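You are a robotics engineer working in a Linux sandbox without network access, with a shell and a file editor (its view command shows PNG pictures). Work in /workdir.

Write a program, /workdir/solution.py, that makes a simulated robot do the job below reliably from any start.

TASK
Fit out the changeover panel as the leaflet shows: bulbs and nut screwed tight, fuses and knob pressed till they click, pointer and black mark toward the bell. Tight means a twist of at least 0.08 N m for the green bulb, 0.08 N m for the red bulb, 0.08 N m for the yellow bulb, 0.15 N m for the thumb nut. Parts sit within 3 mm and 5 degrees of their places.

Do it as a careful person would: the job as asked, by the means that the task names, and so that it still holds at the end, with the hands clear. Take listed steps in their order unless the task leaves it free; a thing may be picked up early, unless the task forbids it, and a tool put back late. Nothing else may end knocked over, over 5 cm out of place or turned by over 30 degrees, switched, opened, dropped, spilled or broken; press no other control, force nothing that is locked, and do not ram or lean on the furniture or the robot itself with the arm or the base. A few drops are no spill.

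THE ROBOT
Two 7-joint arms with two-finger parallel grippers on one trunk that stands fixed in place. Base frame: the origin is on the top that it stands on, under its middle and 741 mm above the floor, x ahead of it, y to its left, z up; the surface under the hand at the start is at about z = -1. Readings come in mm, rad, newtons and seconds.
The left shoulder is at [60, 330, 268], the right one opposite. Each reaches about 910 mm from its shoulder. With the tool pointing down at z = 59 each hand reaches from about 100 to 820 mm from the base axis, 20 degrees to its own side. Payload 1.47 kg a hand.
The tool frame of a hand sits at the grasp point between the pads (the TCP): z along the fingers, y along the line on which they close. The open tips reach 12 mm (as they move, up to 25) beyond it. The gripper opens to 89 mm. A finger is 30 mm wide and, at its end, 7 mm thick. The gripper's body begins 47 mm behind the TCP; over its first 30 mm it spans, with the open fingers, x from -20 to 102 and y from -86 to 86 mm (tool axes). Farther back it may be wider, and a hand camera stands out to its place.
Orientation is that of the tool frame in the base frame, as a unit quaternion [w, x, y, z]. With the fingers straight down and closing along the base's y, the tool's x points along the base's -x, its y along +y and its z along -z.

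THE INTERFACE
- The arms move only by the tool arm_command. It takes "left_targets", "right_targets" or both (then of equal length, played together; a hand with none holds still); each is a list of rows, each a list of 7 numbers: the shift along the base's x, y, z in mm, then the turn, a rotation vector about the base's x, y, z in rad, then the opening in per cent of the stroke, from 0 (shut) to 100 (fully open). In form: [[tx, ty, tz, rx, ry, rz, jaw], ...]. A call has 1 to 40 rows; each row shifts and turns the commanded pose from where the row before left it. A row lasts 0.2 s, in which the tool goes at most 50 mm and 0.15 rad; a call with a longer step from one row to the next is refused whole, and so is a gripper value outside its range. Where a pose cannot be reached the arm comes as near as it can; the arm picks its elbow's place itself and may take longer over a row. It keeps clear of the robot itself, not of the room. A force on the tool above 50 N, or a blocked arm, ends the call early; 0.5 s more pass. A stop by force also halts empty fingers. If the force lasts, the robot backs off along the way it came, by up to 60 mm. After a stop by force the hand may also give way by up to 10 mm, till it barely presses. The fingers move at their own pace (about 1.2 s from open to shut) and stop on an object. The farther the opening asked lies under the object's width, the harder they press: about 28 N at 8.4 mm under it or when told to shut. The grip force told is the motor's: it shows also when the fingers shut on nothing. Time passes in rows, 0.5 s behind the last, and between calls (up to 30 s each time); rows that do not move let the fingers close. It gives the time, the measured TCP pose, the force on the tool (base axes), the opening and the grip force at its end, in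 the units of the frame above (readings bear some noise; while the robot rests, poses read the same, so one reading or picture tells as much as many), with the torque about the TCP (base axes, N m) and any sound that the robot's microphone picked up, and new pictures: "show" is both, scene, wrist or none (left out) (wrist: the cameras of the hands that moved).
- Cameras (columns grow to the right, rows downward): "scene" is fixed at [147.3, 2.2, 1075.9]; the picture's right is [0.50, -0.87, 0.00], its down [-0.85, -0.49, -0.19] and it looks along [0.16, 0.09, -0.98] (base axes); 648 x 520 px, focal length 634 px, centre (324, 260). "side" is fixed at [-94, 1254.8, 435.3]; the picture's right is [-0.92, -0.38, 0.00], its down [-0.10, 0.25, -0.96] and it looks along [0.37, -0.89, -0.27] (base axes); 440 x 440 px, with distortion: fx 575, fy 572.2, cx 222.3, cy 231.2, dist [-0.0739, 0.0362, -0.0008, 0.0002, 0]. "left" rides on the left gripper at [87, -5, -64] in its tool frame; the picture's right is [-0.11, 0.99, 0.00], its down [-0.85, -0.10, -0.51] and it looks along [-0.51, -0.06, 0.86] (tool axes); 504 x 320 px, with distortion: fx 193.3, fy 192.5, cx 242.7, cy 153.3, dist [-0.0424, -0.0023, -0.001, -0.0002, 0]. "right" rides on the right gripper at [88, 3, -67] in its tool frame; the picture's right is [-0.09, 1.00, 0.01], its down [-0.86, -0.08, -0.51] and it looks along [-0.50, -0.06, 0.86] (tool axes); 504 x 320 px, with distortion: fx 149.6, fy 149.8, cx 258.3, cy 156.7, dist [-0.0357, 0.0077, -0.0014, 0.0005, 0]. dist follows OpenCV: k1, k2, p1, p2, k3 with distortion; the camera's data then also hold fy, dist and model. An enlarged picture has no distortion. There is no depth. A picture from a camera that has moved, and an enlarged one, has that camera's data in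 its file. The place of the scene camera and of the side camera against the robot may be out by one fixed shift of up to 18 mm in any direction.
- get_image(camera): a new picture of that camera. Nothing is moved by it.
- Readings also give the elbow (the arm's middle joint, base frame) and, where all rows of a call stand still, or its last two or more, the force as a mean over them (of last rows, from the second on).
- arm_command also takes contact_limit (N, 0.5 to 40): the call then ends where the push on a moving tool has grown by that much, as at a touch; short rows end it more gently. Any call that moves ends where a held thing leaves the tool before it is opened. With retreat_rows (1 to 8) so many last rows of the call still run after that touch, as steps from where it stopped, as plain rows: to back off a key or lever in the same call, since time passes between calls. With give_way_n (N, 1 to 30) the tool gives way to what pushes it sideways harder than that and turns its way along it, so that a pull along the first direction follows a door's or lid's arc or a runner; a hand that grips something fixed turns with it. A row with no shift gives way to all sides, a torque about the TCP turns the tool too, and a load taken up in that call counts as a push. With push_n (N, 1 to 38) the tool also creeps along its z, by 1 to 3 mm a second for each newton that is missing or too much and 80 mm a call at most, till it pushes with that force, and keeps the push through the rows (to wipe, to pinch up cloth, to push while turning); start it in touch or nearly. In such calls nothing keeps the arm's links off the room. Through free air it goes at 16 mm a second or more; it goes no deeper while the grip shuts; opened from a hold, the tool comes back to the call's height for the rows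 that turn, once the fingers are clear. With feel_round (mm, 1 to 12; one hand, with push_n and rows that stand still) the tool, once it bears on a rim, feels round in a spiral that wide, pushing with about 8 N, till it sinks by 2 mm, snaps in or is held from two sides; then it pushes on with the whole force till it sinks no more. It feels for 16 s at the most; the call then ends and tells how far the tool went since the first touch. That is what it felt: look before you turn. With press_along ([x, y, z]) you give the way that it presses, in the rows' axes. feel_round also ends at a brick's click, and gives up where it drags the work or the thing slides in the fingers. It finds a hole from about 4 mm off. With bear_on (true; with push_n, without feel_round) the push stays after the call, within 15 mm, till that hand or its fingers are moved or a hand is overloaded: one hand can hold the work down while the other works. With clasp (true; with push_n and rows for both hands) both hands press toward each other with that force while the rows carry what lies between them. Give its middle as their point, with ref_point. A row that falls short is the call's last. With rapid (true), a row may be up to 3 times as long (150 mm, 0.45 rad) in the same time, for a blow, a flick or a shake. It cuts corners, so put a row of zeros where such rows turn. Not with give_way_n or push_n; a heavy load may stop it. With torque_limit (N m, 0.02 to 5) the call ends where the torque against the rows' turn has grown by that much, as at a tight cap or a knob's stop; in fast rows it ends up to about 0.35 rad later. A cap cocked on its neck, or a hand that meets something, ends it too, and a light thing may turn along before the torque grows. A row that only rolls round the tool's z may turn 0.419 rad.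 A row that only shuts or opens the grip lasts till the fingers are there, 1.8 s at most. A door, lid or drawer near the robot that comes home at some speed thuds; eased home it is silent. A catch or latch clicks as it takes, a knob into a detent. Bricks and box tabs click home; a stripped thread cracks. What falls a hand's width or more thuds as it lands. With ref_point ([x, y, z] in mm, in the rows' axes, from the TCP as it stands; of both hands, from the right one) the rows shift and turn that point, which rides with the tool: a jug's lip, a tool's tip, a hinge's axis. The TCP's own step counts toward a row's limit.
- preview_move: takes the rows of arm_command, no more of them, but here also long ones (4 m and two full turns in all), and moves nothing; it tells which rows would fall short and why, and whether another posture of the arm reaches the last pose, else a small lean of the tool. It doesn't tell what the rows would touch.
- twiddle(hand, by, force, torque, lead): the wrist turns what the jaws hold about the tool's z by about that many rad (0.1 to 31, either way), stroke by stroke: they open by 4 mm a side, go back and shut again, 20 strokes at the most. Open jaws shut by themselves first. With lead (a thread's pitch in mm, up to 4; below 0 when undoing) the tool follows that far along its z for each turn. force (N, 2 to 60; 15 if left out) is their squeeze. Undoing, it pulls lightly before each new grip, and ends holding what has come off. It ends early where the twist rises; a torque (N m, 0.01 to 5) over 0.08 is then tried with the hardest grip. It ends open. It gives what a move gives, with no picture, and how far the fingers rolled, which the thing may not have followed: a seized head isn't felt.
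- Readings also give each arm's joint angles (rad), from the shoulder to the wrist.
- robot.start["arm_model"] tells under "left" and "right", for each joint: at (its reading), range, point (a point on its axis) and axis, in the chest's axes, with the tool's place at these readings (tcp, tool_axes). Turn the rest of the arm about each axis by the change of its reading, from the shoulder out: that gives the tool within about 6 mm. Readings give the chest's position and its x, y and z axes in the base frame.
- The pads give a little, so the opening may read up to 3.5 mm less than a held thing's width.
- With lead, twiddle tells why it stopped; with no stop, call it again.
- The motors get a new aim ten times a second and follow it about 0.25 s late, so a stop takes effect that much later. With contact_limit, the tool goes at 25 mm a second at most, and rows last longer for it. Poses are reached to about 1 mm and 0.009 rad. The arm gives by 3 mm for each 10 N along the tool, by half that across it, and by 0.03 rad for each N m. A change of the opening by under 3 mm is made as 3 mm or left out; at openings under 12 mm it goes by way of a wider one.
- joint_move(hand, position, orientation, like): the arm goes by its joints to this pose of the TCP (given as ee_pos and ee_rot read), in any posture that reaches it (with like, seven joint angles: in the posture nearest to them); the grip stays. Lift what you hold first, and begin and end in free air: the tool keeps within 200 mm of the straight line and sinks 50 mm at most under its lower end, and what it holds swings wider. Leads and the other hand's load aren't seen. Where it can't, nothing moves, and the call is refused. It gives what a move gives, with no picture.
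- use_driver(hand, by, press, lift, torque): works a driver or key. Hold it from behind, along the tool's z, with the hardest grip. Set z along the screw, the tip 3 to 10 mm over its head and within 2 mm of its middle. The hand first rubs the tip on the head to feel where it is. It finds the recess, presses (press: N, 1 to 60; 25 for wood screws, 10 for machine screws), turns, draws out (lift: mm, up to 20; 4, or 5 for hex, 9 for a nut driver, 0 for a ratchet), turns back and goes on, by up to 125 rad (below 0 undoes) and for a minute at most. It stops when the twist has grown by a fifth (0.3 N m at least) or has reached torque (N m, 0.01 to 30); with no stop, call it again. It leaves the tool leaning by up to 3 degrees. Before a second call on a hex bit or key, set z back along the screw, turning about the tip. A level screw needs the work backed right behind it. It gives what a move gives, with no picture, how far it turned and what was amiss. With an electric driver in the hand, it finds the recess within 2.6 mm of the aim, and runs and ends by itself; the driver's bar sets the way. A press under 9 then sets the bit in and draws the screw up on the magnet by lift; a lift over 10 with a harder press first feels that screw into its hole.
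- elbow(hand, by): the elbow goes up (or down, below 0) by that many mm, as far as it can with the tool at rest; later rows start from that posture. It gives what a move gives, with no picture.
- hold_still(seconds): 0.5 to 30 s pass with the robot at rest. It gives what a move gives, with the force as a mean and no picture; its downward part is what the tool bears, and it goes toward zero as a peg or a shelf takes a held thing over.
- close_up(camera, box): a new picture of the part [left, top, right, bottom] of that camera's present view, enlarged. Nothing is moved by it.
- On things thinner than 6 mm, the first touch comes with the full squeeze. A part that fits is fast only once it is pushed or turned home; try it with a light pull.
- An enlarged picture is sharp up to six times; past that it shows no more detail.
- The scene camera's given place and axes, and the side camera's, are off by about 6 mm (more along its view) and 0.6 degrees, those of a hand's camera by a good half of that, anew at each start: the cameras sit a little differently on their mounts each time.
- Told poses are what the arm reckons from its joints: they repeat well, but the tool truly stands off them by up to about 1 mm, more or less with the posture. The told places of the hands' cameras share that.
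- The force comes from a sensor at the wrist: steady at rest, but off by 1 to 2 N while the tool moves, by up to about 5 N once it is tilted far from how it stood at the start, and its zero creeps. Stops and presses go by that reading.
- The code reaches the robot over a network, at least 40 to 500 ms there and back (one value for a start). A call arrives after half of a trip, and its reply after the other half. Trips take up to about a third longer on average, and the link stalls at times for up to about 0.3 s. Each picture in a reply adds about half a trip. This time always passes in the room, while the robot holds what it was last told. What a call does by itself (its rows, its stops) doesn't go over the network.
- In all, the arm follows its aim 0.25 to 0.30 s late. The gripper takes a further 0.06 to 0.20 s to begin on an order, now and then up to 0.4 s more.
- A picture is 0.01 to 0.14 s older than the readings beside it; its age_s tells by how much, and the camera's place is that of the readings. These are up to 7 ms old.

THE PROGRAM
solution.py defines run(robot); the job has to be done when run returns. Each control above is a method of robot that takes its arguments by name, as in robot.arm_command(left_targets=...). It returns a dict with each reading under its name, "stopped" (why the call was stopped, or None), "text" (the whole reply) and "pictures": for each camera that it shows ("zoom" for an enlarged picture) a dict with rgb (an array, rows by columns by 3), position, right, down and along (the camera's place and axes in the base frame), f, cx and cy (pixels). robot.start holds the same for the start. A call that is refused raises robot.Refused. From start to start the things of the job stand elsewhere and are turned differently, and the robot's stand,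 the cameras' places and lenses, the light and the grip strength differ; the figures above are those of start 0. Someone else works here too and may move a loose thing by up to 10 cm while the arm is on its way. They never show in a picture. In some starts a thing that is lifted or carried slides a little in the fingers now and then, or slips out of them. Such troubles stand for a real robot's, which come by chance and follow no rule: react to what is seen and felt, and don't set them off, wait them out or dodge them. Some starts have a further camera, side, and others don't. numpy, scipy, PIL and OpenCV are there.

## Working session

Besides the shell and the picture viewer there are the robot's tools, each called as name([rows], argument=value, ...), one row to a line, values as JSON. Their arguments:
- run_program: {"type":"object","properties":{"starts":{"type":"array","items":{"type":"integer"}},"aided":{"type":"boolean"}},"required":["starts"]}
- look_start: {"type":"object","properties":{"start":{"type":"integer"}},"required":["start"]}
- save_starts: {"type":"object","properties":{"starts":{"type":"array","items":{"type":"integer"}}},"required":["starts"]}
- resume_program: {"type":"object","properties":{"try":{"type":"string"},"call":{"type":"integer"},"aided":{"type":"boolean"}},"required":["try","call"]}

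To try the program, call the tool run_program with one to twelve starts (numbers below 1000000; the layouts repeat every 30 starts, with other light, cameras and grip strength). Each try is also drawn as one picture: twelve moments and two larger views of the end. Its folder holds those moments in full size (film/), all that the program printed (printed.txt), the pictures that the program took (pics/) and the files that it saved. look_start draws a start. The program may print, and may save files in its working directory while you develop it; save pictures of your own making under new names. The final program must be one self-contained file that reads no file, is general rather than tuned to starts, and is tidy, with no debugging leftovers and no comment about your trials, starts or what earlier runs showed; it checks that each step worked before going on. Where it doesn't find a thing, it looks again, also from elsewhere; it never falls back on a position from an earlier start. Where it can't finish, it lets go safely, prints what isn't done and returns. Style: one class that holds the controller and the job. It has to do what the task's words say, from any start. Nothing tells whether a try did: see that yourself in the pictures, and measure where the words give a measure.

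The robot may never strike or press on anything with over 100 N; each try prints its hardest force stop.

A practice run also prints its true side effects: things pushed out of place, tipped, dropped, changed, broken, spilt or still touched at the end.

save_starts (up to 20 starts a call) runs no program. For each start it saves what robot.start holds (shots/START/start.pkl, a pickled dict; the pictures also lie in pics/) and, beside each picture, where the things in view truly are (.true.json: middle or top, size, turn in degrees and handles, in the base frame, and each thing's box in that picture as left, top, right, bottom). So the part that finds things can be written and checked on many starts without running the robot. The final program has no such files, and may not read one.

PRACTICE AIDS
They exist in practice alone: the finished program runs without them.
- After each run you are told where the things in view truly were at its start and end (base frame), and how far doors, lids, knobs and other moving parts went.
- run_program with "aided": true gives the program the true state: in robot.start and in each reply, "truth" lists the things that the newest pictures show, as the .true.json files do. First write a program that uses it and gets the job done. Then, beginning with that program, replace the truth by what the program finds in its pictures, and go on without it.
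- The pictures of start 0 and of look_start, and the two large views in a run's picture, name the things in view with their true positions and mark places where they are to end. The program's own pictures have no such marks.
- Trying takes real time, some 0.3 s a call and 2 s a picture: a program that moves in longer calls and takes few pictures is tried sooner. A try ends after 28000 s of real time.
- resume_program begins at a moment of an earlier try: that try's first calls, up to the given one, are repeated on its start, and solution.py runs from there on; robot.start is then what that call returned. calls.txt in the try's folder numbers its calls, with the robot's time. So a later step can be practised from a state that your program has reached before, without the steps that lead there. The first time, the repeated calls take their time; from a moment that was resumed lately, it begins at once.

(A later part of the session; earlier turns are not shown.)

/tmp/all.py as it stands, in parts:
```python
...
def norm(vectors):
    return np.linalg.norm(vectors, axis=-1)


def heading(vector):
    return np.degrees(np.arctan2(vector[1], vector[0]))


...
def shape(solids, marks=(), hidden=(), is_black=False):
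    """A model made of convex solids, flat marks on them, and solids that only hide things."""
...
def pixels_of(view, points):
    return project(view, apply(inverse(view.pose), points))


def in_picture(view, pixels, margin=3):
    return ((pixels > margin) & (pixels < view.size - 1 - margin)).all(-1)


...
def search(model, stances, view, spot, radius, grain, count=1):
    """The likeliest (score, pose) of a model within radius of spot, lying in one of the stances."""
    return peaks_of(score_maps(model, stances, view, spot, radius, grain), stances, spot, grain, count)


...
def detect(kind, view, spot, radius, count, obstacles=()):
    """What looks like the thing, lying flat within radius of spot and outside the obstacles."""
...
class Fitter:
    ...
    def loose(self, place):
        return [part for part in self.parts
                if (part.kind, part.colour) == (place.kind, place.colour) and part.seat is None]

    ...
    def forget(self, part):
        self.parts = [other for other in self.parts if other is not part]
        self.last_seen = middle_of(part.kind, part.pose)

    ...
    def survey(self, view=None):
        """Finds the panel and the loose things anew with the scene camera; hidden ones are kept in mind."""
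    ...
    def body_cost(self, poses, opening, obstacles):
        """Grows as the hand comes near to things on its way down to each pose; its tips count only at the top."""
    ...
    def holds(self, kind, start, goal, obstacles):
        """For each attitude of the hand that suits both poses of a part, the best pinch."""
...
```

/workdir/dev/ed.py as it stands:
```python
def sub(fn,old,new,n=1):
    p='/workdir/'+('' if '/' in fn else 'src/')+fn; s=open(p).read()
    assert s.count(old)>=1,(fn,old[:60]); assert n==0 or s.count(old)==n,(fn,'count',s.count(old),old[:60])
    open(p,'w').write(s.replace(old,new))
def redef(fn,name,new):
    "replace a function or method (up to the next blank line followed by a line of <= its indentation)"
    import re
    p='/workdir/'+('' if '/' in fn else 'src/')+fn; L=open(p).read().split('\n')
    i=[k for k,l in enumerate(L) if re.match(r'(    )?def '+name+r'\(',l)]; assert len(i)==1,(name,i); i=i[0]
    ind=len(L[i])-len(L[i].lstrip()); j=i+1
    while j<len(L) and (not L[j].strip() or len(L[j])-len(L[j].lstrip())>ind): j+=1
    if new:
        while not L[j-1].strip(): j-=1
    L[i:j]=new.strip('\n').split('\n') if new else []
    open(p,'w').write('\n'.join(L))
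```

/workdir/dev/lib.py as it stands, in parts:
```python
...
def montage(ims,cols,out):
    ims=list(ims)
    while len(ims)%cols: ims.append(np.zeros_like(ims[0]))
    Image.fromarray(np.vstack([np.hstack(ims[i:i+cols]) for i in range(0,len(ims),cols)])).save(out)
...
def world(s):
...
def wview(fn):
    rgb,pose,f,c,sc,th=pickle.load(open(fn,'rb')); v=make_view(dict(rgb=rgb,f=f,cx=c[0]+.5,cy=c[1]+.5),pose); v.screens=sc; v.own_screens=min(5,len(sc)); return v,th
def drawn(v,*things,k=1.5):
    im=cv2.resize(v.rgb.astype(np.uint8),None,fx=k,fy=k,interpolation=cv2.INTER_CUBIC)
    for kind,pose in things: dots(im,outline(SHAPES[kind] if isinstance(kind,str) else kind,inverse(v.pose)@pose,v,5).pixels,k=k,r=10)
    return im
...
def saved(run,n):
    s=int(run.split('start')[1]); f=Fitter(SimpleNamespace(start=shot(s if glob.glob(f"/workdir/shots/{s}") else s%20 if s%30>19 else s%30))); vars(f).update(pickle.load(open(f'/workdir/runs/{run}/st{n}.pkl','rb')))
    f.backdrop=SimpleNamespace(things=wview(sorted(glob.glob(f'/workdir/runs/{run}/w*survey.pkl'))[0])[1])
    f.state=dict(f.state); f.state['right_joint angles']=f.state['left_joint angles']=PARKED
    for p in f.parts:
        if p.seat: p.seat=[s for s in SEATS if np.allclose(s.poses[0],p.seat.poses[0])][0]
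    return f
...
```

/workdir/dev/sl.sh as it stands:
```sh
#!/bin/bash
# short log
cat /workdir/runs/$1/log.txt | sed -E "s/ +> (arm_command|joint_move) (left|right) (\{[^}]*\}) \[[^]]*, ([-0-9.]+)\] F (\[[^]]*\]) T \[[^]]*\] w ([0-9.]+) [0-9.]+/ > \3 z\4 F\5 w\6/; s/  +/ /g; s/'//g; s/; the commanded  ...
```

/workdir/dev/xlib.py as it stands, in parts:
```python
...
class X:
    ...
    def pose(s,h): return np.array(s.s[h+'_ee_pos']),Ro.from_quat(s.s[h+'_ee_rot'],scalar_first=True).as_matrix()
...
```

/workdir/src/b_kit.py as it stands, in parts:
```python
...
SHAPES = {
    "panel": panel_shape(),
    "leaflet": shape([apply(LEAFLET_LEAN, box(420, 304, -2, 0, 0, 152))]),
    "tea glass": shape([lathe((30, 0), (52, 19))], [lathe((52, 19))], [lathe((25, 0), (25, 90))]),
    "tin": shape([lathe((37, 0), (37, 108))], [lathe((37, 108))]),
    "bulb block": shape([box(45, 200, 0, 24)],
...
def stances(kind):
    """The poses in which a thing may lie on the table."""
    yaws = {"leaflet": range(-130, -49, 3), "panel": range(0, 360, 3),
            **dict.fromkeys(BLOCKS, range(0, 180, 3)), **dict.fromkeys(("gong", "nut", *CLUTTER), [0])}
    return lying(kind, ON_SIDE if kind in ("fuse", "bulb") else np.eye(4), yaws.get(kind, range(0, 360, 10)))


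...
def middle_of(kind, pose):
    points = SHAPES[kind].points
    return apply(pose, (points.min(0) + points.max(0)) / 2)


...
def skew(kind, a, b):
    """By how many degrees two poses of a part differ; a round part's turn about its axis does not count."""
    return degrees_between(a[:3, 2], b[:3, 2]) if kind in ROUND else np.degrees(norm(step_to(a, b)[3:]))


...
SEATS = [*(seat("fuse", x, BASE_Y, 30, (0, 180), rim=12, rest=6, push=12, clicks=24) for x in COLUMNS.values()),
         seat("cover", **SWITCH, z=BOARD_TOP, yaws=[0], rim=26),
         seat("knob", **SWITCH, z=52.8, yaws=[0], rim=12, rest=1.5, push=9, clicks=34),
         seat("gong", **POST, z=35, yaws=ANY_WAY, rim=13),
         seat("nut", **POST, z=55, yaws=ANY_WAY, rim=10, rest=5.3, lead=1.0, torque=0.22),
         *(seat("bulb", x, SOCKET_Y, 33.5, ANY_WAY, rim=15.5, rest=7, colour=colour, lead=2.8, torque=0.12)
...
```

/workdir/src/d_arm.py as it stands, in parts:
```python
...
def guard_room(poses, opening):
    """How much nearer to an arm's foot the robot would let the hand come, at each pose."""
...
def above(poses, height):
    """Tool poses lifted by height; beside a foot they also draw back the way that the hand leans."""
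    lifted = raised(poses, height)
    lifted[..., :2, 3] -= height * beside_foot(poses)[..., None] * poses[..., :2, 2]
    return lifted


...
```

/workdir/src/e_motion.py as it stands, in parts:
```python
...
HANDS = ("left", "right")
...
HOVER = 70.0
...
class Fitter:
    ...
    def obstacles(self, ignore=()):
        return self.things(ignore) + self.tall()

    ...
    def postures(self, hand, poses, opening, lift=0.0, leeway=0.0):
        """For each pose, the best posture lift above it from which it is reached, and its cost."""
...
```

```bash
cd /workdir; for s in 12 4 13; do echo == $s; dev/sl.sh 035_start$s 150 | grep -v "push_n: [0-9]*}\|leads" | grep -B9 -A3 SETBACK | head -48; done; grep -h followed runs/035_*/log.txt | awk '{print $4,$5}' | sort -k2 -n | head -8 | tr '\n' ';'
```

```text
== 12
[177 c90] hold fuse 0.90 [-0.15 0.12 0.22 -0.19 -0.82 0.21] 39.90
[184 c95] hold fuse 0.72 [ 0.03 0.11 0.12 -0.2 -0.2 0.13] 39.90
[184 c95] slid? 0.82 1.36 [ 2.24 0.07 -1.19 -0.09 4.65 -0.03] [-0.7 -0. -0.72]
[184 c95] SLID fuse 0.82 [ 2.24 0.07 -1.19 -0.09 4.65 -0.03] 39.90
[184 c96] panel 0.77 [ 0.22 -0.54 -0.11] [-0.2 -0.02 0.04] 0.77 0.77
[190 c98] sunk fuse [ 0.11 -0.41 5.1 -0.02 0.66 -0.13]
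[190 c99] followed fuse 0.00 [0. 0. 0. 0. 0. 0.] 0.00
[192 c101] hold fuse 0.43 [-0.1 -0.08 -0.68 0.05 1.32 -0.06] 39.90
[192 c101] slid? 0.45 2.15 [ 2. -0.03 -2.6 -0.16 8.53 0.02] [-0.75 -0. -0.66]
[192 c101] SETBACK fuse it has slid too far in the fingers 
[192 c101] SAVED 101
[203 c107] > {contact_limit: 3} z26.6 F[0.4, 0.2, 0.2] w39.90 [stopped in row 8 (right hand)]
[215 c121] PLAN fuse left True 2.97 40 58 34.94 [ 92.3 206.6 1.1] 89.94 [251.37 -87.89 20.14] 0.00
--
[507 c280] sunk knob [ 0.12 -0.63 1.2 0.64 0.02 -0.01]
[507 c281] followed knob 0.73 [-0.11 0.09 -0.1 0.28 0.15 0.07] 0.33
[530 c297] inspect knob 0.83 [ 0.07 -0.56 -0.33 0.12 0.01 -0.03]
[530 c297] SAVED 297
[530 c297] examine [ 297.11 -533.18 0.15]
[547 c307] examined gong 0.70 [ 297.07 -533.1 0.52] 0.85
[547 c307] PLAN gong right True 0.86 56 74 0.85 [ 296.92 -533.12 -9.48] 0.85 [ 377.51 -243.74 25.14] 0.00
[566 c311] refit gong 0.76 [-0.19 -0.14 -0.69 -0.04 -0.21 -0.14] 0.79 1.75
[568 c313] > {contact_limit: 5} z24.2 F[0.3, -0.9, 0.4] w73.50 [stopped in row 2 (right hand)]
[571 c313] SETBACK gong the fingers met something on their way down 
[571 c313] SAVED 313
[578 c326] PLAN gong right True 0.97 56 74 14.99 [ 257.08 -484.22 -9.87] 0.04 [ 377.51 -243.74 25.14] 0.00
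[600 c336] examined gong 0.73 [ 257.02 -483.91 0.07] 0.42
== 4
[226 c112] sunk fuse [0.56 0.09 4.84 0.18 0.17 0.05]
[226 c113] followed fuse 0.00 [0. 0. 0. 0. 0. 0.] 0.00
[228 c115] hold fuse 0.77 [-0.05 0.06 -0.15 -0.05 0.29 0.07] 39.90
[228 c115] slid? 0.78 0.26 [-0.54 0.2 0.41 -0.05 0.25 0.06] [-0.77 -0. -0.64]
[228 c116] panel 0.78 [-0.28 0.29 0.47] [-0.21 0.04 -0.07] 0.78 0.78
[234 c118] sunk fuse [-1.46 -2.23 12.16 -0.34 0.39 -0.01]
[234 c119] > {push_n: 12, feel_round: 4} z72.4 F[-0.4, 2.1, 1.6] w39.90 [the right tool went since the first touch: [-3.0, -1.4, -7.2], stopped in row
[247 c119] sunk fuse [-0.04 -0.32 4.29 -1. -1.63 2.33]
[247 c120] followed fuse 0.34 [ 0.02 0.03 0.04 0.06 -0.17 -0.02] 0.18
[249 c121] SETBACK fuse it does not go into its place 
[249 c121] SAVED 121
[258 c127] > {contact_limit: 3} z20.8 F[0.1, 1.1, -0.6] w39.90 [stopped in row 9 (right hand)]
[271 c142] PLAN fuse left True 2.86 40 58 35.00 [150.48 300.08 1.09] 90.00 [291.27 -46.46 20.11] 0.00
== 13
[387 c194] followed cover 0.82 [-0.05 0. 0.01 -0.11 0.1 -0.08] 0.17
[393 c198] inspect cover 0.95 [ 0.21 0.33 -0.48 -0.1 -0.03 -0.32]
[393 c198] SAVED 198
[393 c198] PLAN knob right True 0.76 12 30 0.02 [ 400.93 -511.65 -3.87] 0.02 [ 375.52 -289.98 48.93] 0.00
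[403 c202] refit knob 0.86 [-0.54 -0.72 -0.33 0.02 -0.07 0.02] 0.86 0.15
[408 c205] refit knob 0.87 [-0.2 0.03 0.5 0.03 0.04 -0.02] 0.87 0.10
[411 c207] gripped 12.10 12 25.10 [-0.3 -0.4 0.3]
[413 c209] hold knob 0.91 [ 0.08 -0.04 0.09 -0.01 -0.02 -0.03] 12.10
[413 c210] > {} z111.5 F[-0.4, -0.9, 0.3] w2.70 [stopped (right hand): the held thing left the tool]
[416 c210] SETBACK knob stopped (right hand): the held thing left the tool 
[416 c210] SAVED 210
[423 c221] examine [ 410. -465. 16.13]
[455 c231] examined knob 0.80 [ 408.37 -470.46 6.34] 0.44
[455 c231] PLAN knob right True 0.98 12 30 0.44 [ 409.08 -469.88 -4.27] 0.44 [ 375.52 -289.98 48.93] 0.00
[470 c235] refit knob 0.76 [-0.21 0.06 -0.01 0.15 -0.09 0.33] 0.76 0.77
[475 c238] refit knob 0.82 [ 0.07 -0.11 -0.17 0.16 -0.13 -0.25] 0.83 0.54
[479 c240] gripped 12.10 12 25.00 [-0.3 -0.5 0.1]
[481 c242] hold knob 0.91 [-0.06 -0.03 -0.14 -0. 0.39 0.01] 12.10
[481 c243] > {} z175.8 F[0.0, 0.6, -0.4] w2.30 [heard: thud, stopped (right hand): the held thing left the tool]
[484 c243] SETBACK knob stopped (right hand): the held thing left the tool 
[484 c243] SAVED 243
[491 c254] examine [ 425. -365. 16.13]
[525 c264] examined knob 0.72 [ 424.71 -364.67 6.66] 0.12
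fuse 0.00;fuse 0.00;fuse 0.00;fuse 0.00;fuse 0.34;nut 0.69;gong 0.70;gong 0.72;
```

```bash
cd /workdir && grep "SETBACK\|examine\|search\|located\|PLAN\|leads" runs/035_start15/log.txt | sed 's/np.float64//g; s/  */ /g' | cut -c1-95 | grep -v "search" | head -70
```

```text
[90 c49] leads [] [('knob', None)]
[90 c49] PLAN fuse left True 2.89 40 58 24.97 [473.34 200.05 3.53] 89.97 [288.21 105.04 22.55] 
[140 c62] SETBACK fuse it slipped out of the fingers 
[149 c76] leads [[525.0, 160.0, 13.0]] [('fuse', None), ('knob', None)]
[149 c76] PLAN fuse left True 3.28 40 58 30.06 [158.58 165.55 3.53] 90.06 [288.21 105.04 22.55]
[188 c88] located [((0.83), 90), ((0.83), 90), ((0.83), 90), ((0.83), 90), ((0.83), 90), ((0.83
[188 c88] examined fuse 0.83 [142.09 160.8 3.29] 90.07
[188 c88] PLAN fuse left True 3.42 40 58 30.07 [159.34 166.27 3.31] 90.07 [288.21 105.04 22.55]
[251 c121] PLAN fuse right False 4.13 36 54 14.90 [ 39.04 154.45 3.56] 90.20 [160.95 124.32 3.5
[298 c146] PLAN fuse right True 2.35 40 58 25.00 [160.95 124.32 3.55] 90.00 [279.32 38.89 22.55
[517 c269] SETBACK fuse it is nowhere to be seen 
[524 c280] leads [[525.0, 160.0, 13.0], [140.0, 125.0, 13.0]] [('fuse', None), ('knob', None)]
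[524 c280] examine [525. 160. 12.55]
[560 c290] located [((0.74), 180), ((0.74), 180), ((0.74), 180), ((0.74), 180), ((0.4), 160), (
[560 c290] examined fuse 0.74 [527.12 171.99 10.47] 179.68
[560 c290] PLAN fuse left False 4.90 52 70 34.84 [527.18 171.91 28.57] 179.68 [460.95 415.68 3.
[603 c311] PLAN fuse left True 2.25 40 58 30.00 [460.95 415.68 3.55] 90.00 [270. -27.36 22.55] 
[641 c340] PLAN cover left True 0.57 66 84 15.47 [ 232.12 -373.34 -7.53] 0.49 [ 255.91 -125.58 
[673 c364] examine [ -2.24 -352.87 3.14]
[713 c382] located [((0.42), 132), ((0.39), 132), ((0.34), 101), ((0.34), 123), ((0.3), 83), ((
[912 c474] located [((0.24), 142), ((0.24), 141), ((0.23), 81), ((0.21), 48), ((0.19), 81), ((0
[953 c490] SETBACK knob it is nowhere to be seen 
[959 c501] leads [[255.0, -330.0, 13.0], [205.0, -400.0, 13.0], [480.0, 160.0, 13.0]] [('knob',
[959 c501] examine [ 255. -330. 12.55]
[987 c511] located [((0.01), 119), ((0.01), 120), ((0.01), 120), ((0.01), 120), ((0.01), 120), 
[987 c511] examine [ 205. -400. 12.55]
[1010 c521] located [((0.2), 136), ((0.19), 132), ((0.18), 136), ((0.18), 136), ((0.16), 137), 
[1010 c521] examine [480. 160. 12.55]
[1041 c533] located [((0.21), 71), ((0.21), 72), ((0.2), 61), ((0.14), 97), ((0.14), 98), ((0.1
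[1041 c533] examine [ -2.23 -352.86 3.14]
[1082 c550] located [((0.39), 104), ((0.32), 81), ((0.29), 82), ((0.29), 59), ((0.28), 82), ((0
[1269 c641] located [((0.35), 79), ((0.31), 124), ((0.27), 79), ((0.26), 109), ((0.25), 105), (
[1308 c657] SETBACK knob it is nowhere to be seen 
[1315 c668] leads [[255.0, -330.0, 13.0], [205.0, -400.0, 13.0], [480.0, 160.0, 13.0]] [('knob'
[1315 c668] examine [ 255. -330. 12.55]
[1342 c678] located [((-0.01), 125), ((-0.01), 124), ((-0.02), 125), ((-0.02), 123), ((-0.02), 
[1342 c678] examine [ 205. -400. 12.55]
[1366 c688] located [((0.15), 138), ((0.15), 136), ((0.15), 138), ((0.15), 137), ((0.13), 136),
[1366 c688] examine [480. 160. 12.55]
[1397 c702] located [((0.18), 103), ((0.17), 89), ((0.13), 104), ((0.13), 98), ((0.13), 81), ((
[1397 c702] examine [ -2.22 -352.87 3.14]
[1425 c716] located [((0.49), 70), ((0.47), 109), ((0.46), 125), ((0.44), 111), ((0.42), 124), 
[1516 c761] located [((0.78), 0), ((0.77), 0), ((0.77), 0), ((0.44), 15), ((0.39), 132), ((0.39
[1516 c761] examined knob 0.78 [ 91.18 -162.38 2.53] 0.32
[1516 c761] PLAN knob left True 1.12 12 30 0.32 [ 91.35 -161.45 -8.07] 0.32 [ 256.25 -125.78 45
[1589 c803] PLAN gong left True 0.41 56 74 0.02 [ 399.33 -298.08 -7.5 ] 0.02 [ 369.08 -141.34 2
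[1622 c826] PLAN nut left True 0.94 22.50 40.50 15.01 [ 343.92 -387.17 -7.45] 0.02 [ 369.21 -14
[1639 c836] SETBACK nut it slipped out of the fingers 
[1648 c849] leads [[255.0, -330.0, 13.0], [205.0, -400.0, 13.0], [90.0, -155.0, 13.0]] []
[1648 c849] PLAN nut right True 0.97 22.50 40.50 15.03 [ 356.53 -375.78 -7.44] 0.03 [ 369.21 -1
[1671 c859] located [((0.79), 0), ((0.79), 0), ((0.79), 0), ((0.79), 0), ((0.79), 0), ((0.59), 
[1671 c859] examined nut 0.79 [ 356. -376.56 -0.33] 0.47
[1671 c859] PLAN nut left True 0.98 22.50 40.50 15.24 [ 356.05 -376.58 -7.33] 0.47 [ 369.21 -14
[1891 c898] PLAN green bulb left True 3.23 28 46 55.01 [186.47 342.38 6.66] 90.01 [406.93 88.68
[2022 c934] PLAN red bulb left True 1.48 28 46 30.01 [474.54 306.23 6.67] 90.01 [399.19 21.86 2
[2140 c971] PLAN yellow bulb right True 2.26 28 46 34.96 [98.16 96.09 6.62] 89.96 [389.16 -44.4
```

```bash
cd /workdir && grep "c24[0-3]\] way" runs/035_start13/log.txt; grep "search" runs/035_start15/log.txt | sed -n 13,24p | cut -c1-50 | tr '\n' ' '; python3 - <<'E'
exec(open('/workdir/dev/lib.py').read())
f=saved('035_start15',364)
v,_=wview('/workdir/runs/035_start15/w0049_survey.pkl')
spot=np.array([91,-162,f.table])
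print([(round(p.worth,2),p.pose[:2,3].round()) for p in detect('knob',v,spot,30,2,f.obstacles())], search(SHAPES['knob'],stances('knob'),v,spot,30,1.5)[0][0])
print([(round(s,2),p[:2,3].round()) for s,p in search(SHAPES['knob'],stances('knob'),v,np.array([130,-180,f.table]),190,1.5,12)])
ims=[]
px=pixels_of(v,spot).astype(int); ims.append(cv2.resize(v.rgb[px[1]-80:px[1]+80,px[0]-126:px[0]+126].astype(np.uint8),(504,320)))
for fn in sorted(glob.glob('/workdir/runs/035_start15/w0[34]*_search.pkl')):
    w,_=wview(fn); px=pixels_of(w,spot)
    if in_picture(w,px,10):
        print(fn[-16:],px,[(round(p.worth,2),p.pose[:2,3].round()) for p in detect('knob',w,spot,30,1,f.obstacles())], search(SHAPES['knob'],stances('knob'),w,spot,30,1.5)[0][0]); ims.append(w.rgb.astype(np.uint8))
ims=ims[:3]
for fn in ('12/w0095_hold','12/w0099_followed','12/w0101_hold'):
    w,th=wview(f'/workdir/runs/035_start{fn}.pkl'); ims.append(drawn(w,*th,k=1))
montage(ims,3,'/tmp/a.png')
E
```

```text
[481 c242] way right [[376, -290, 151]]
[484 c243] way right [[247, -735, 204]]
[713 c382] search [80.    0.    2.55] right 0.49 [ [755 c389] search [170.   420.     2.55] left 0.27 [773 c398] search [ 170.   -450.      2.55] right  [789 c408] search [  20.   -150.      2.55] left 0 [806 c417] search [320.    90.     2.55] right 0.1 [824 c425] search [ 320.   -180.      2.55] left 0 [842 c434] search [350.   300.     2.55] right 0.1 [861 c443] search [ 80.   180.     2.55] right 0.1 [867 c447] search [ 410.   -360.      2.55] left 0 [889 c459] search [200.   600.     2.55] left 0.17 [912 c474] search [470.    30.     2.55] right 0.1 [935 c481] search [410.   570.     2.55] left 0.15 [(np.float64(1.02), array([  92., -162.])), (np.float64(-0.28), array([  91., -163.]))] 0.3056625
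[(np.float32(0.32), array([  86., -161.])), (np.float32(0.26), array([ -15., -331.])), (np.float32(0.25), array([ 210., -367.])), (np.float32(0.25), array([ 228., -350.])), (np.float32(0.23), array([258., -20.])), (np.float32(0.22), array([257., -32.])), (np.float32(0.22), array([ 211., -121.])), (np.float32(0.22), array([307., -32.])), (np.float32(0.22), array([249.,   9.])), (np.float32(0.21), array([222., -37.])), (np.float32(0.21), array([  -2., -353.])), (np.float32(0.21), array([275., -40.]))]
w0389_search.pkl [390.19 231.2 ] [(np.float64(1.3), array([  93., -160.])), (np.float64(0.1), array([  93., -160.]))] 0.42697716
w0417_search.pkl [213.29 231.81] [(np.float64(1.22), array([  91., -161.])), (np.float64(-0.04), array([  91., -162.]))] 0.39936835
w0434_search.pkl [455.72 299.75] [] 0.16322504Traceback (most recent call last):
  File "<stdin>", line 16, in <module>
  File "<string>", line 17, in montage
    return _nx.concatenate(arrs, 1, dtype=dtype, casting=casting)
           ~~~~~~~~~~~~~~~^^^^^^^^^^^^^^^^^^^^^^^^^^^^^^^^^^^^^^^
ValueError: all the input array dimensions except for the concatenation axis must match exactly, but along dimension 0, the array at index 0 has size 320 and the array at index 1 has size 319
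```

View /tmp/a.png

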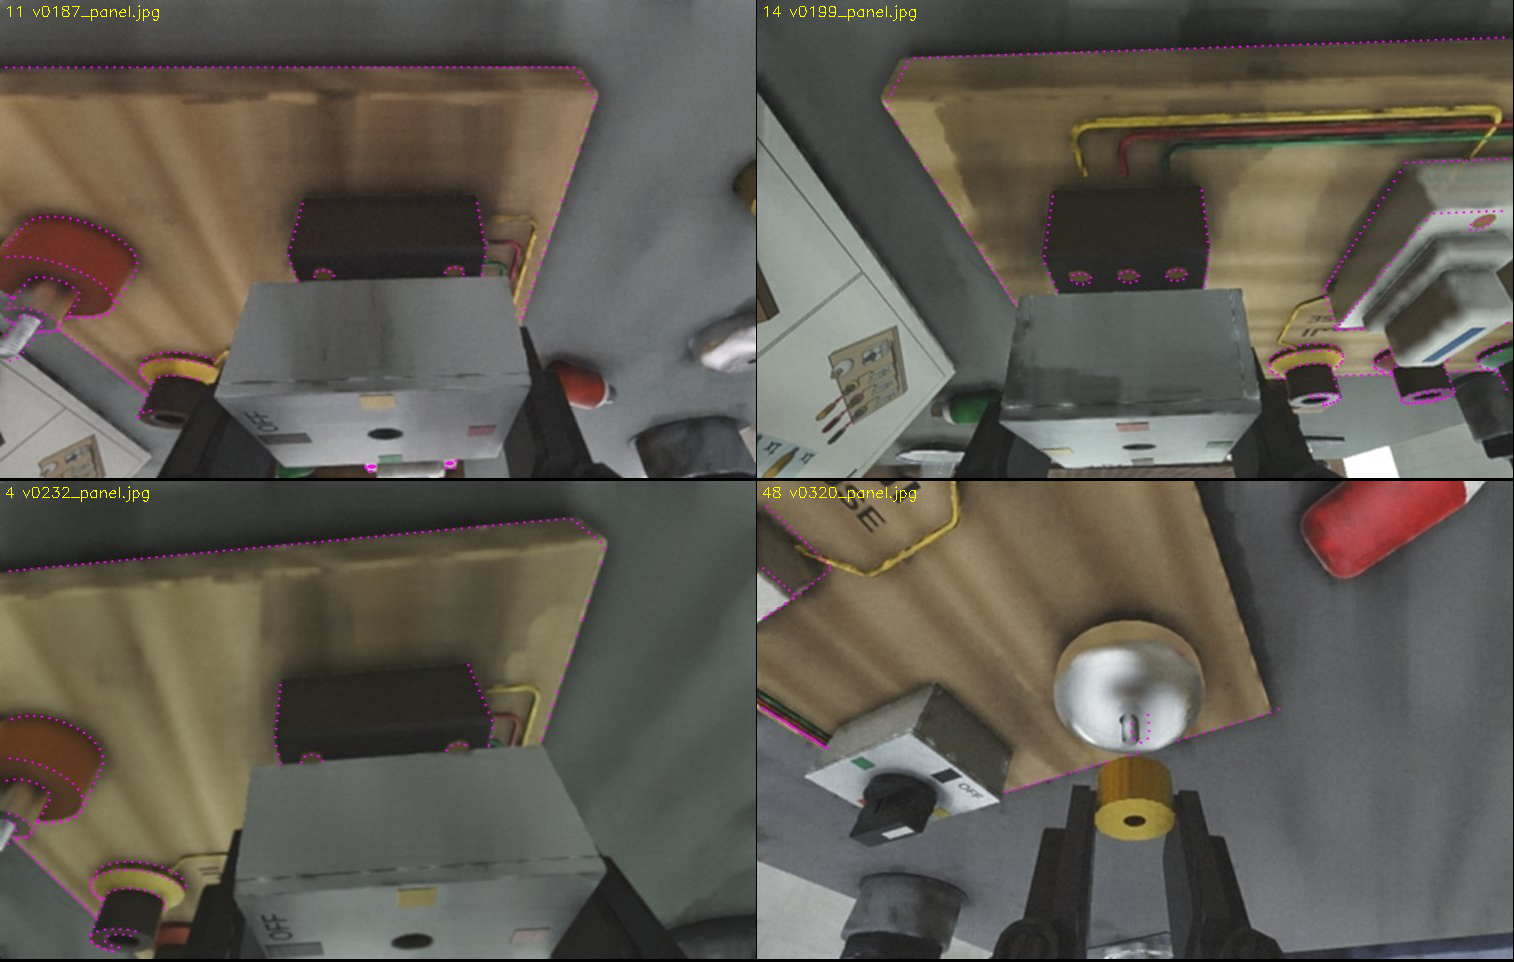

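```bash
cd /workdir && python3 - <<'E'
exec(open('/workdir/dev/ed.py').read())
sub('dev/lib.py','    ims=list(ims)\n','    ims=list(ims); ims=[cv2.resize(i,ims[0].shape[1::-1]) for i in ims]\n')
exec(open('/workdir/dev/lib.py').read())
f=saved('035_start15',364)
v,_=wview('/workdir/runs/035_start15/w0049_survey.pkl')
spot=np.array([91,-162,f.table]); ims=[]
w,_=wview('/workdir/runs/035_start15/w0417_search.pkl')
for u,c,r in ((v,[130,-180],190),(w,[20,-150],150)):
    hits=search(SHAPES['knob'],stances('knob'),u,np.array([*c,f.table]),r,1.5,12)
    print([(round(float(s),2),p[:2,3].round(),round(heading(p[:,0]))) for s,p in hits[:5]])
    p=min(hits,key=lambda h:norm(h[1][:3,3]-spot))[1]
    im=drawn(u,('knob',p),k=3); px=(3*pixels_of(u,spot+10*Z)).astype(int); ims.append(cv2.resize(im[px[1]-100:px[1]+100,px[0]-157:px[0]+157],(504,320)))
ims.append(w.rgb.astype(np.uint8))
for fn in ('12/w0095_hold','12/w0099_followed','12/w0101_hold'):
    w,th=wview(f'/workdir/runs/035_start{fn}.pkl'); ims.append(drawn(w,*th,k=1))
montage(ims,3,'/tmp/a.png')
E
```

```text
[(0.32, array([  86., -161.]), 180), (0.26, array([ -15., -331.]), -110), (0.25, array([ 210., -367.]), 130), (0.25, array([ 228., -350.]), 140), (0.23, array([258., -20.]), -90)]
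[(0.32, array([  88., -161.]), 180), (0.23, array([-113.,   -3.]), -90), (0.22, array([-108.,  -23.]), 50), (0.22, array([  76., -285.]), 90), (0.21, array([-60.,   1.]), -150)]
```

View /tmp/a.png

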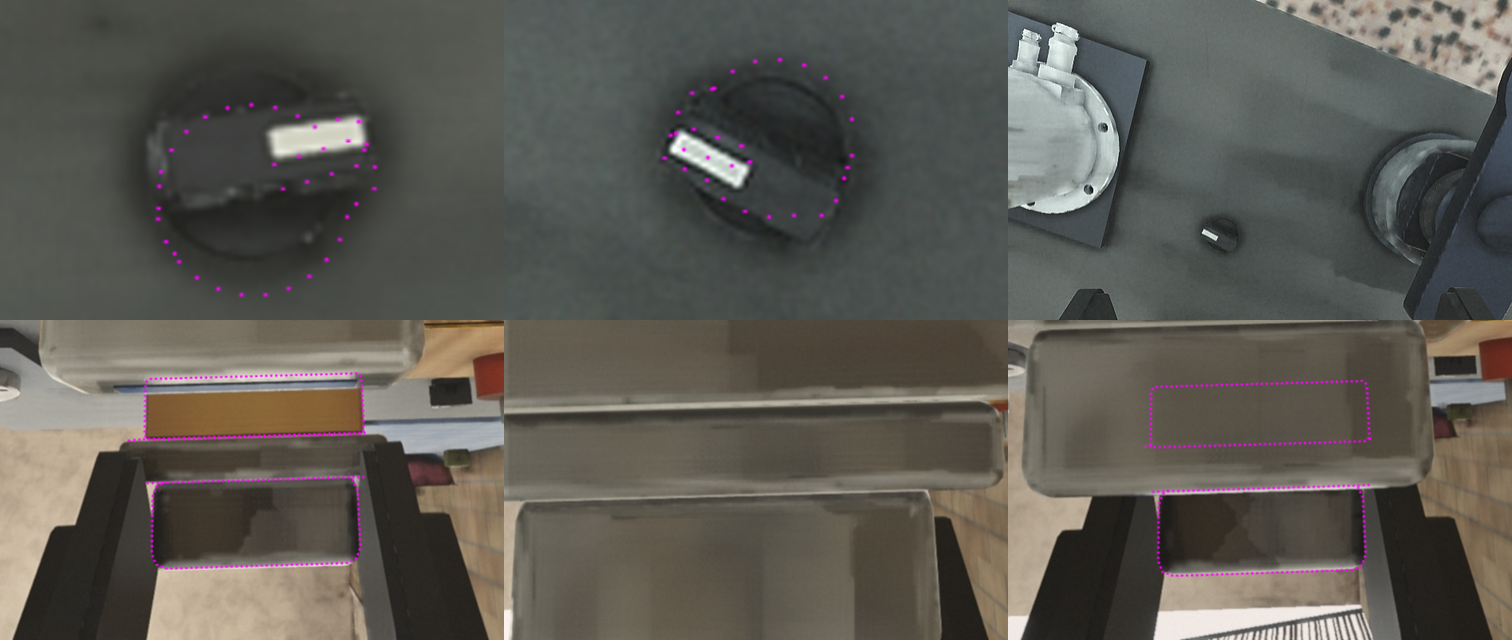

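```bash
cd /workdir && cat > dev/knob.py <<'E'
exec(open('/workdir/dev/lib.py').read())
seen=set(); M=SHAPES['knob']; pcs=[M.points[a:b] for a,b in M.spans]
for run in sorted(glob.glob('/workdir/runs/0[23]*'),reverse=True):
    s=int(run.split('start')[1]); W=sorted(glob.glob(run+'/w00*survey.pkl'))
    if s in seen or not W or int(W[0][-15:-11])<30: continue
    seen.add(s); v,_=wview(W[0]); f=world(s); k=f.loose(SEATS[4])[0]; f.forget(k); out=[]
    for n in (1,3,5):
        SHAPES['knob']=shape(pcs[:2],pcs[2:3]*n,is_black=True)
        F=[p for spot in itertools.product((130,480),(-540,-180,180,540)) for p in detect('knob',v,np.r_[spot,f.table],190,6,f.obstacles())]
        ok=[p.worth for p in F if norm((p.pose-k.pose)[:2,3])<5 and skew('knob',p.pose,k.pose)<8]; bad=[p.worth for p in F if norm((p.pose-k.pose)[:2,3])>20]
        out.append(f'{max(ok,default=0):.2f}/{max(bad,default=0):.2f}')
    print(s,*out,flush=True)
E
timeout 570 python3 dev/knob.py
```

```text
8 1.65/0.61 1.63/0.61 1.65/0.64
5 1.59/0.55 1.60/0.26 1.61/0.82
4 0.00/0.58 1.20/0.71 1.30/0.79
36 0.00/0.68 1.18/0.58 1.31/0.45
19 1.40/0.22 1.44/0.65 1.49/0.75
17 1.29/0.64 1.39/0.72 1.45/0.74
16 1.57/0.93 1.58/0.41 1.58/0.47
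15 0.35/0.72 1.19/0.84 1.28/0.94
13 1.21/0.72 1.36/0.82 1.44/0.90
12 1.53/0.63 1.54/0.67 1.54/0.83
7 1.48/0.47 1.53/0.79 1.56/0.77
6 0.87/0.81 1.22/0.76 1.35/0.85
48 1.21/0.17 1.33/0.70 1.39/0.83
18 1.10/0.69 1.27/0.67 1.36/0.64
14 1.46/0.51 1.51/0.48 1.53/0.56
11 1.59/0.67 1.56/0.72 1.56/0.82
10 0.00/0.00 0.00/0.40 0.00/0.77
2 1.40/0.43 1.41/0.64 1.44/0.81
9 1.50/0.44 1.51/0.36 1.55/0.50
3 1.36/0.24 1.45/0.69 1.50/0.78
1 1.28/0.74 1.38/0.78 1.43/0.86
0 1.07/0.47 1.27/0.20 1.37/0.98
```

```bash
cd /workdir && cat dev/why.py; ls runs/035_start36/st*; cat > /tmp/t.py <<'E'
exec(open('/workdir/dev/lib.py').read())
import re
n=sorted(int(re.findall(r'st(\d+)\.pkl',x)[0]) for x in glob.glob('/workdir/runs/035_start36/st*.pkl'))[-2]
f=saved('035_start36',n); f.failed_at=[]; part=f.loose(SEATS[7])[0]; obs=f.obstacles([part])
print(part.pose[:3,3],part.pose[:3,2],middle_of('bulb',part.pose))
H=f.holds('bulb',part.pose,part.pose,obs); print(len(H))
for h in H:
    T=(part.pose@h.pose)[None]
    if abs(T[0,2,1])>.1: continue
    b=f.body_cost(T,h.opening,obs)[0]
    g=[round(guard_room(above(T,z),h.opening)[0]) for z in (0,20,50)]
    if min(g)>-14: print(h.width,h.opening,round(h.cost,1),T[0,:3,3].round(),'z',T[0,:2,2].round(2),'x',T[0,:2,0].round(1),'body',round(b,1),'guard',g,[round(f.postures(k,T,h.opening,HOVER)[1][0],1) for k in HANDS])
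E
python3 /tmp/t.py | sed 's/np.float64//g'
```

```text
exec(open('dev/lib.py').read())
def rooms(self,hand,angles,opening):
    centres, radii, links = self.arm_balls(hand, angles, opening)
    other = self.arm_balls(HANDS[hand == "left"], PARKED, STROKE)[0]
    def apart(mine, theirs, tc):
        return (norm(centres[:, mine, None] - tc[:, None, theirs]) - radii[mine, None] - radii[theirs]).min((1, 2))
    swung = (links > 1) & (links < 7)
    return np.array([(gaps(self.tall(), centres[:, swung])-radii[swung]).min(1),(centres[:, swung, 2] - self.table-radii[swung]).min(1),apart((links > 4) & (links < 7), links < 3, centres),apart(links == 7, links < 3, centres),apart(links == 7, (links > 2) & (links < 6), centres),apart(links > 2, radii > 20, other)]).T
def why(f,part):
    ob=f.obstacles([part]); goal=shift(*f.free_spots(part)[0])@lying(part.kind,stances(part.kind)[0],[0])[0]
    H=f.holds(part.kind,part.pose,goal,ob); print(part.kind,middle_of(part.kind,part.pose),len(H))
    for h in H:
        T=(part.pose@h.pose)[None]; bc=f.body_cost(T,h.opening,ob)[0]; s=f'w{h.width}/{h.opening} z{T[0,:3,2]} x{T[0,:3,0]} c{h.cost:.1f} body {bc:.1f}'
        if bc<np.inf:
            for hand in HANDS:
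                arm=f.arms[hand]; q,ok=solve_joints(arm,np.repeat(T,3,0),np.vstack([seed_joints(arm,T,w) for w in (0,.8,-.8)]))
                if ok.any():
                    R=rooms(f,hand,q[ok],h.opening); s+=f' {hand[0]}{R[(R-[5,70,26,22,-10,20]).min(1).argmax()].round().astype(int)} {f.postures(hand,T,h.opening,HOVER)[1][0]:.1f}'
            print(s)
if __name__=='__main__':
    f=saved('022_start2',596); print(f.arms['left'].limits); why(f,f.loose(SEATS[-3])[0])
    f=saved('022_start6',228); why(f,f.loose(SEATS[4])[0])
runs/035_start36/st0.pkl
runs/035_start36/st118.pkl
runs/035_start36/st190.pkl
runs/035_start36/st217.pkl
runs/035_start36/st257.pkl
runs/035_start36/st286.pkl
runs/035_start36/st325.pkl
runs/035_start36/st338.pkl
runs/035_start36/st347.pkl
runs/035_start36/st356.pkl
runs/035_start36/st365.pkl
runs/035_start36/st374.pkl
runs/035_start36/st383.pkl
runs/035_start36/st392.pkl
runs/035_start36/st60.pkl
runs/035_start36/st91.pkl
[ 90.87 224.14  10.53] [0.78 0.62 0.  ] [114.61 243.05  10.54]
216
28 38 3.0 [ 99. 231.  22.] z [0.71 0.56] x [-0.3 -0.3] body inf guard [5, 6, 22] [(inf), (inf)]
28 38 3.5 [100. 232.  24.] z [0.68 0.54] x [-0.4 -0.3] body inf guard [2, 4, 19] [(inf), (inf)]
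28 46 4.7 [101. 232.  25.] z [0.64 0.51] x [-0.4 -0.4] body inf guard [-1, 1, 15] [(inf), (inf)]
28 46 7.5 [102. 233.  26.] z [0.6  0.48] x [-0.5 -0.4] body inf guard [-3, 0, 12] [(inf), (inf)]
28 46 13.1 [102. 233.  26.] z [0.55 0.44] x [-0.6 -0.4] body inf guard [-5, -1, 10] [(inf), (inf)]
28 46 23.2 [103. 234.  27.] z [0.5 0.4] x [-0.6 -0.5] body inf guard [-7, -1, 7] [(inf), (inf)]
28 46 39.7 [103. 234.  28.] z [0.45 0.36] x [-0.6 -0.5] body 0.2 guard [-9, -2, 5] [(inf), (inf)]
28 46 55.8 [103. 234.  27.] z [0.39 0.31] x [-0.7 -0.5] body 0.2 guard [-10, -2, 3] [(inf), (inf)]
28 46 132.9 [104. 235.  28.] z [0.33 0.26] x [-0.7 -0.6] body 0.2 guard [-13, -4, 0] [(inf), (inf)]
28 46 132.9 [104. 235.  28.] z [0.33 0.26] x [0.7 0.6] body 0.2 guard [-13, -5, -1] [(inf), (inf)]
28 46 55.8 [103. 234.  27.] z [0.39 0.31] x [0.7 0.5] body 0.2 guard [-10, -3, 2] [(inf), (inf)]
28 46 39.7 [103. 234.  28.] z [0.45 0.36] x [0.6 0.5] body 0.2 guard [-9, -4, 4] [(inf), (inf)]
28 46 23.2 [103. 234.  27.] z [0.5 0.4] x [0.6 0.5] body 0.2 guard [-7, -3, 6] [(inf), (inf)]
28 46 13.1 [102. 233.  26.] z [0.55 0.44] x [0.6 0.4] body 0.2 guard [-5, -2, 9] [(inf), (inf)]
28 46 7.5 [102. 233.  26.] z [0.6  0.48] x [0.5 0.4] body 0.2 guard [-3, -2, 11] [(inf), (inf)]
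28 38 4.8 [101. 232.  25.] z [0.64 0.51] x [0.4 0.4] body 0.2 guard [-1, 2, 16] [(inf), (inf)]
28 38 3.5 [100. 232.  24.] z [0.68 0.54] x [0.4 0.3] body 0.3 guard [2, 3, 18] [(inf), (inf)]
28 38 3.2 [102. 233.  22.] z [0.71 0.56] x [0.3 0.3] body inf guard [2, 3, 18] [(inf), (inf)]
61 66.0 3.2 [118. 239.  21.] z [-0.56  0.71] x [ 0.3 -0.3] body inf guard [12, 24, 50] [(inf), (inf)]
61 71 3.0 [116. 241.  24.] z [-0.54  0.68] x [ 0.3 -0.4] body inf guard [10, 21, 46] [(inf), (inf)]
61 71 2.6 [119. 238.  28.] z [-0.51  0.64] x [ 0.4 -0.4] body inf guard [12, 23, 48] [(0.6), (0.8)]
61 71 2.3 [118. 239.  27.] z [-0.48  0.6 ] x [ 0.4 -0.5] body inf guard [12, 21, 44] [(0.5), (0.6)]
61 71 2.1 [118. 240.  26.] z [-0.44  0.55] x [ 0.4 -0.6] body inf guard [12, 20, 40] [(0.5), (0.6)]
61 71 1.9 [116. 242.  24.] z [-0.4  0.5] x [ 0.5 -0.6] body inf guard [11, 16, 34] [(0.7), (0.6)]
61 71 1.8 [116. 242.  24.] z [-0.36  0.45] x [ 0.5 -0.6] body inf guard [12, 16, 30] [(0.8), (0.6)]
61 71 1.6 [115. 243.  24.] z [-0.31  0.39] x [ 0.5 -0.7] body inf guard [11, 13, 26] [(1.2), (0.7)]
61 71 1.5 [115. 243.  23.] z [-0.26  0.33] x [ 0.6 -0.7] body inf guard [13, 13, 22] [(inf), (1.0)]
61 79 1.5 [113. 245.  27.] z [-0.21  0.27] x [ 0.6 -0.7] body 0.3 guard [9, 9, 18] [(inf), (inf)]
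61 71 1.6 [117. 240.  24.] z [-0.16  0.2 ] x [ 0.6 -0.8] body 0.2 guard [7, 11, 18] [(inf), (inf)]
61 71 2.2 [121. 235.  26.] z [-0.11  0.14] x [ 0.6 -0.8] body 0.1 guard [5, 8, 15] [(inf), (inf)]
61 71 3.7 [123. 233.  26.] z [-0.05  0.07] x [ 0.6 -0.8] body 0.1 guard [1, 1, 6] [(inf), (inf)]
61 66.0 58.4 [122. 234.  21.] z [0. 0.] x [ 0.6 -0.8] body 0.2 guard [-5, -10, -5] [(inf), (inf)]
61 66.0 166.8 [125. 230.  25.] z [-0.26  0.33] x [-0.6  0.7] body 0.4 guard [-13, -1, 7] [(inf), (inf)]
61 66.0 10.0 [125. 230.  25.] z [-0.31  0.39] x [-0.5  0.7] body 0.7 guard [-3, 11, 21] [(inf), (inf)]
61 66.0 3.5 [123. 233.  24.] z [-0.36  0.45] x [-0.5  0.6] body inf guard [4, 18, 32] [(inf), (inf)]
61 71 2.2 [118. 239.  24.] z [-0.4  0.5] x [-0.5  0.6] body inf guard [7, 20, 37] [(inf), (inf)]
61 71 2.1 [118. 240.  26.] z [-0.44  0.55] x [-0.4  0.6] body inf guard [12, 19, 40] [(inf), (inf)]
61 71 2.3 [118. 239.  27.] z [-0.48  0.6 ] x [-0.4  0.5] body inf guard [12, 21, 44] [(1.3), (1.0)]
61 71 2.6 [119. 238.  28.] z [-0.51  0.64] x [-0.4  0.4] body inf guard [12, 23, 47] [(1.1), (0.9)]
61 71 3.0 [116. 241.  24.] z [-0.54  0.68] x [-0.3  0.4] body inf guard [10, 20, 46] [(inf), (inf)]
61 66.0 3.3 [118. 239.  21.] z [-0.56  0.71] x [-0.3  0.3] body inf guard [12, 24, 50] [(inf), (inf)]
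```

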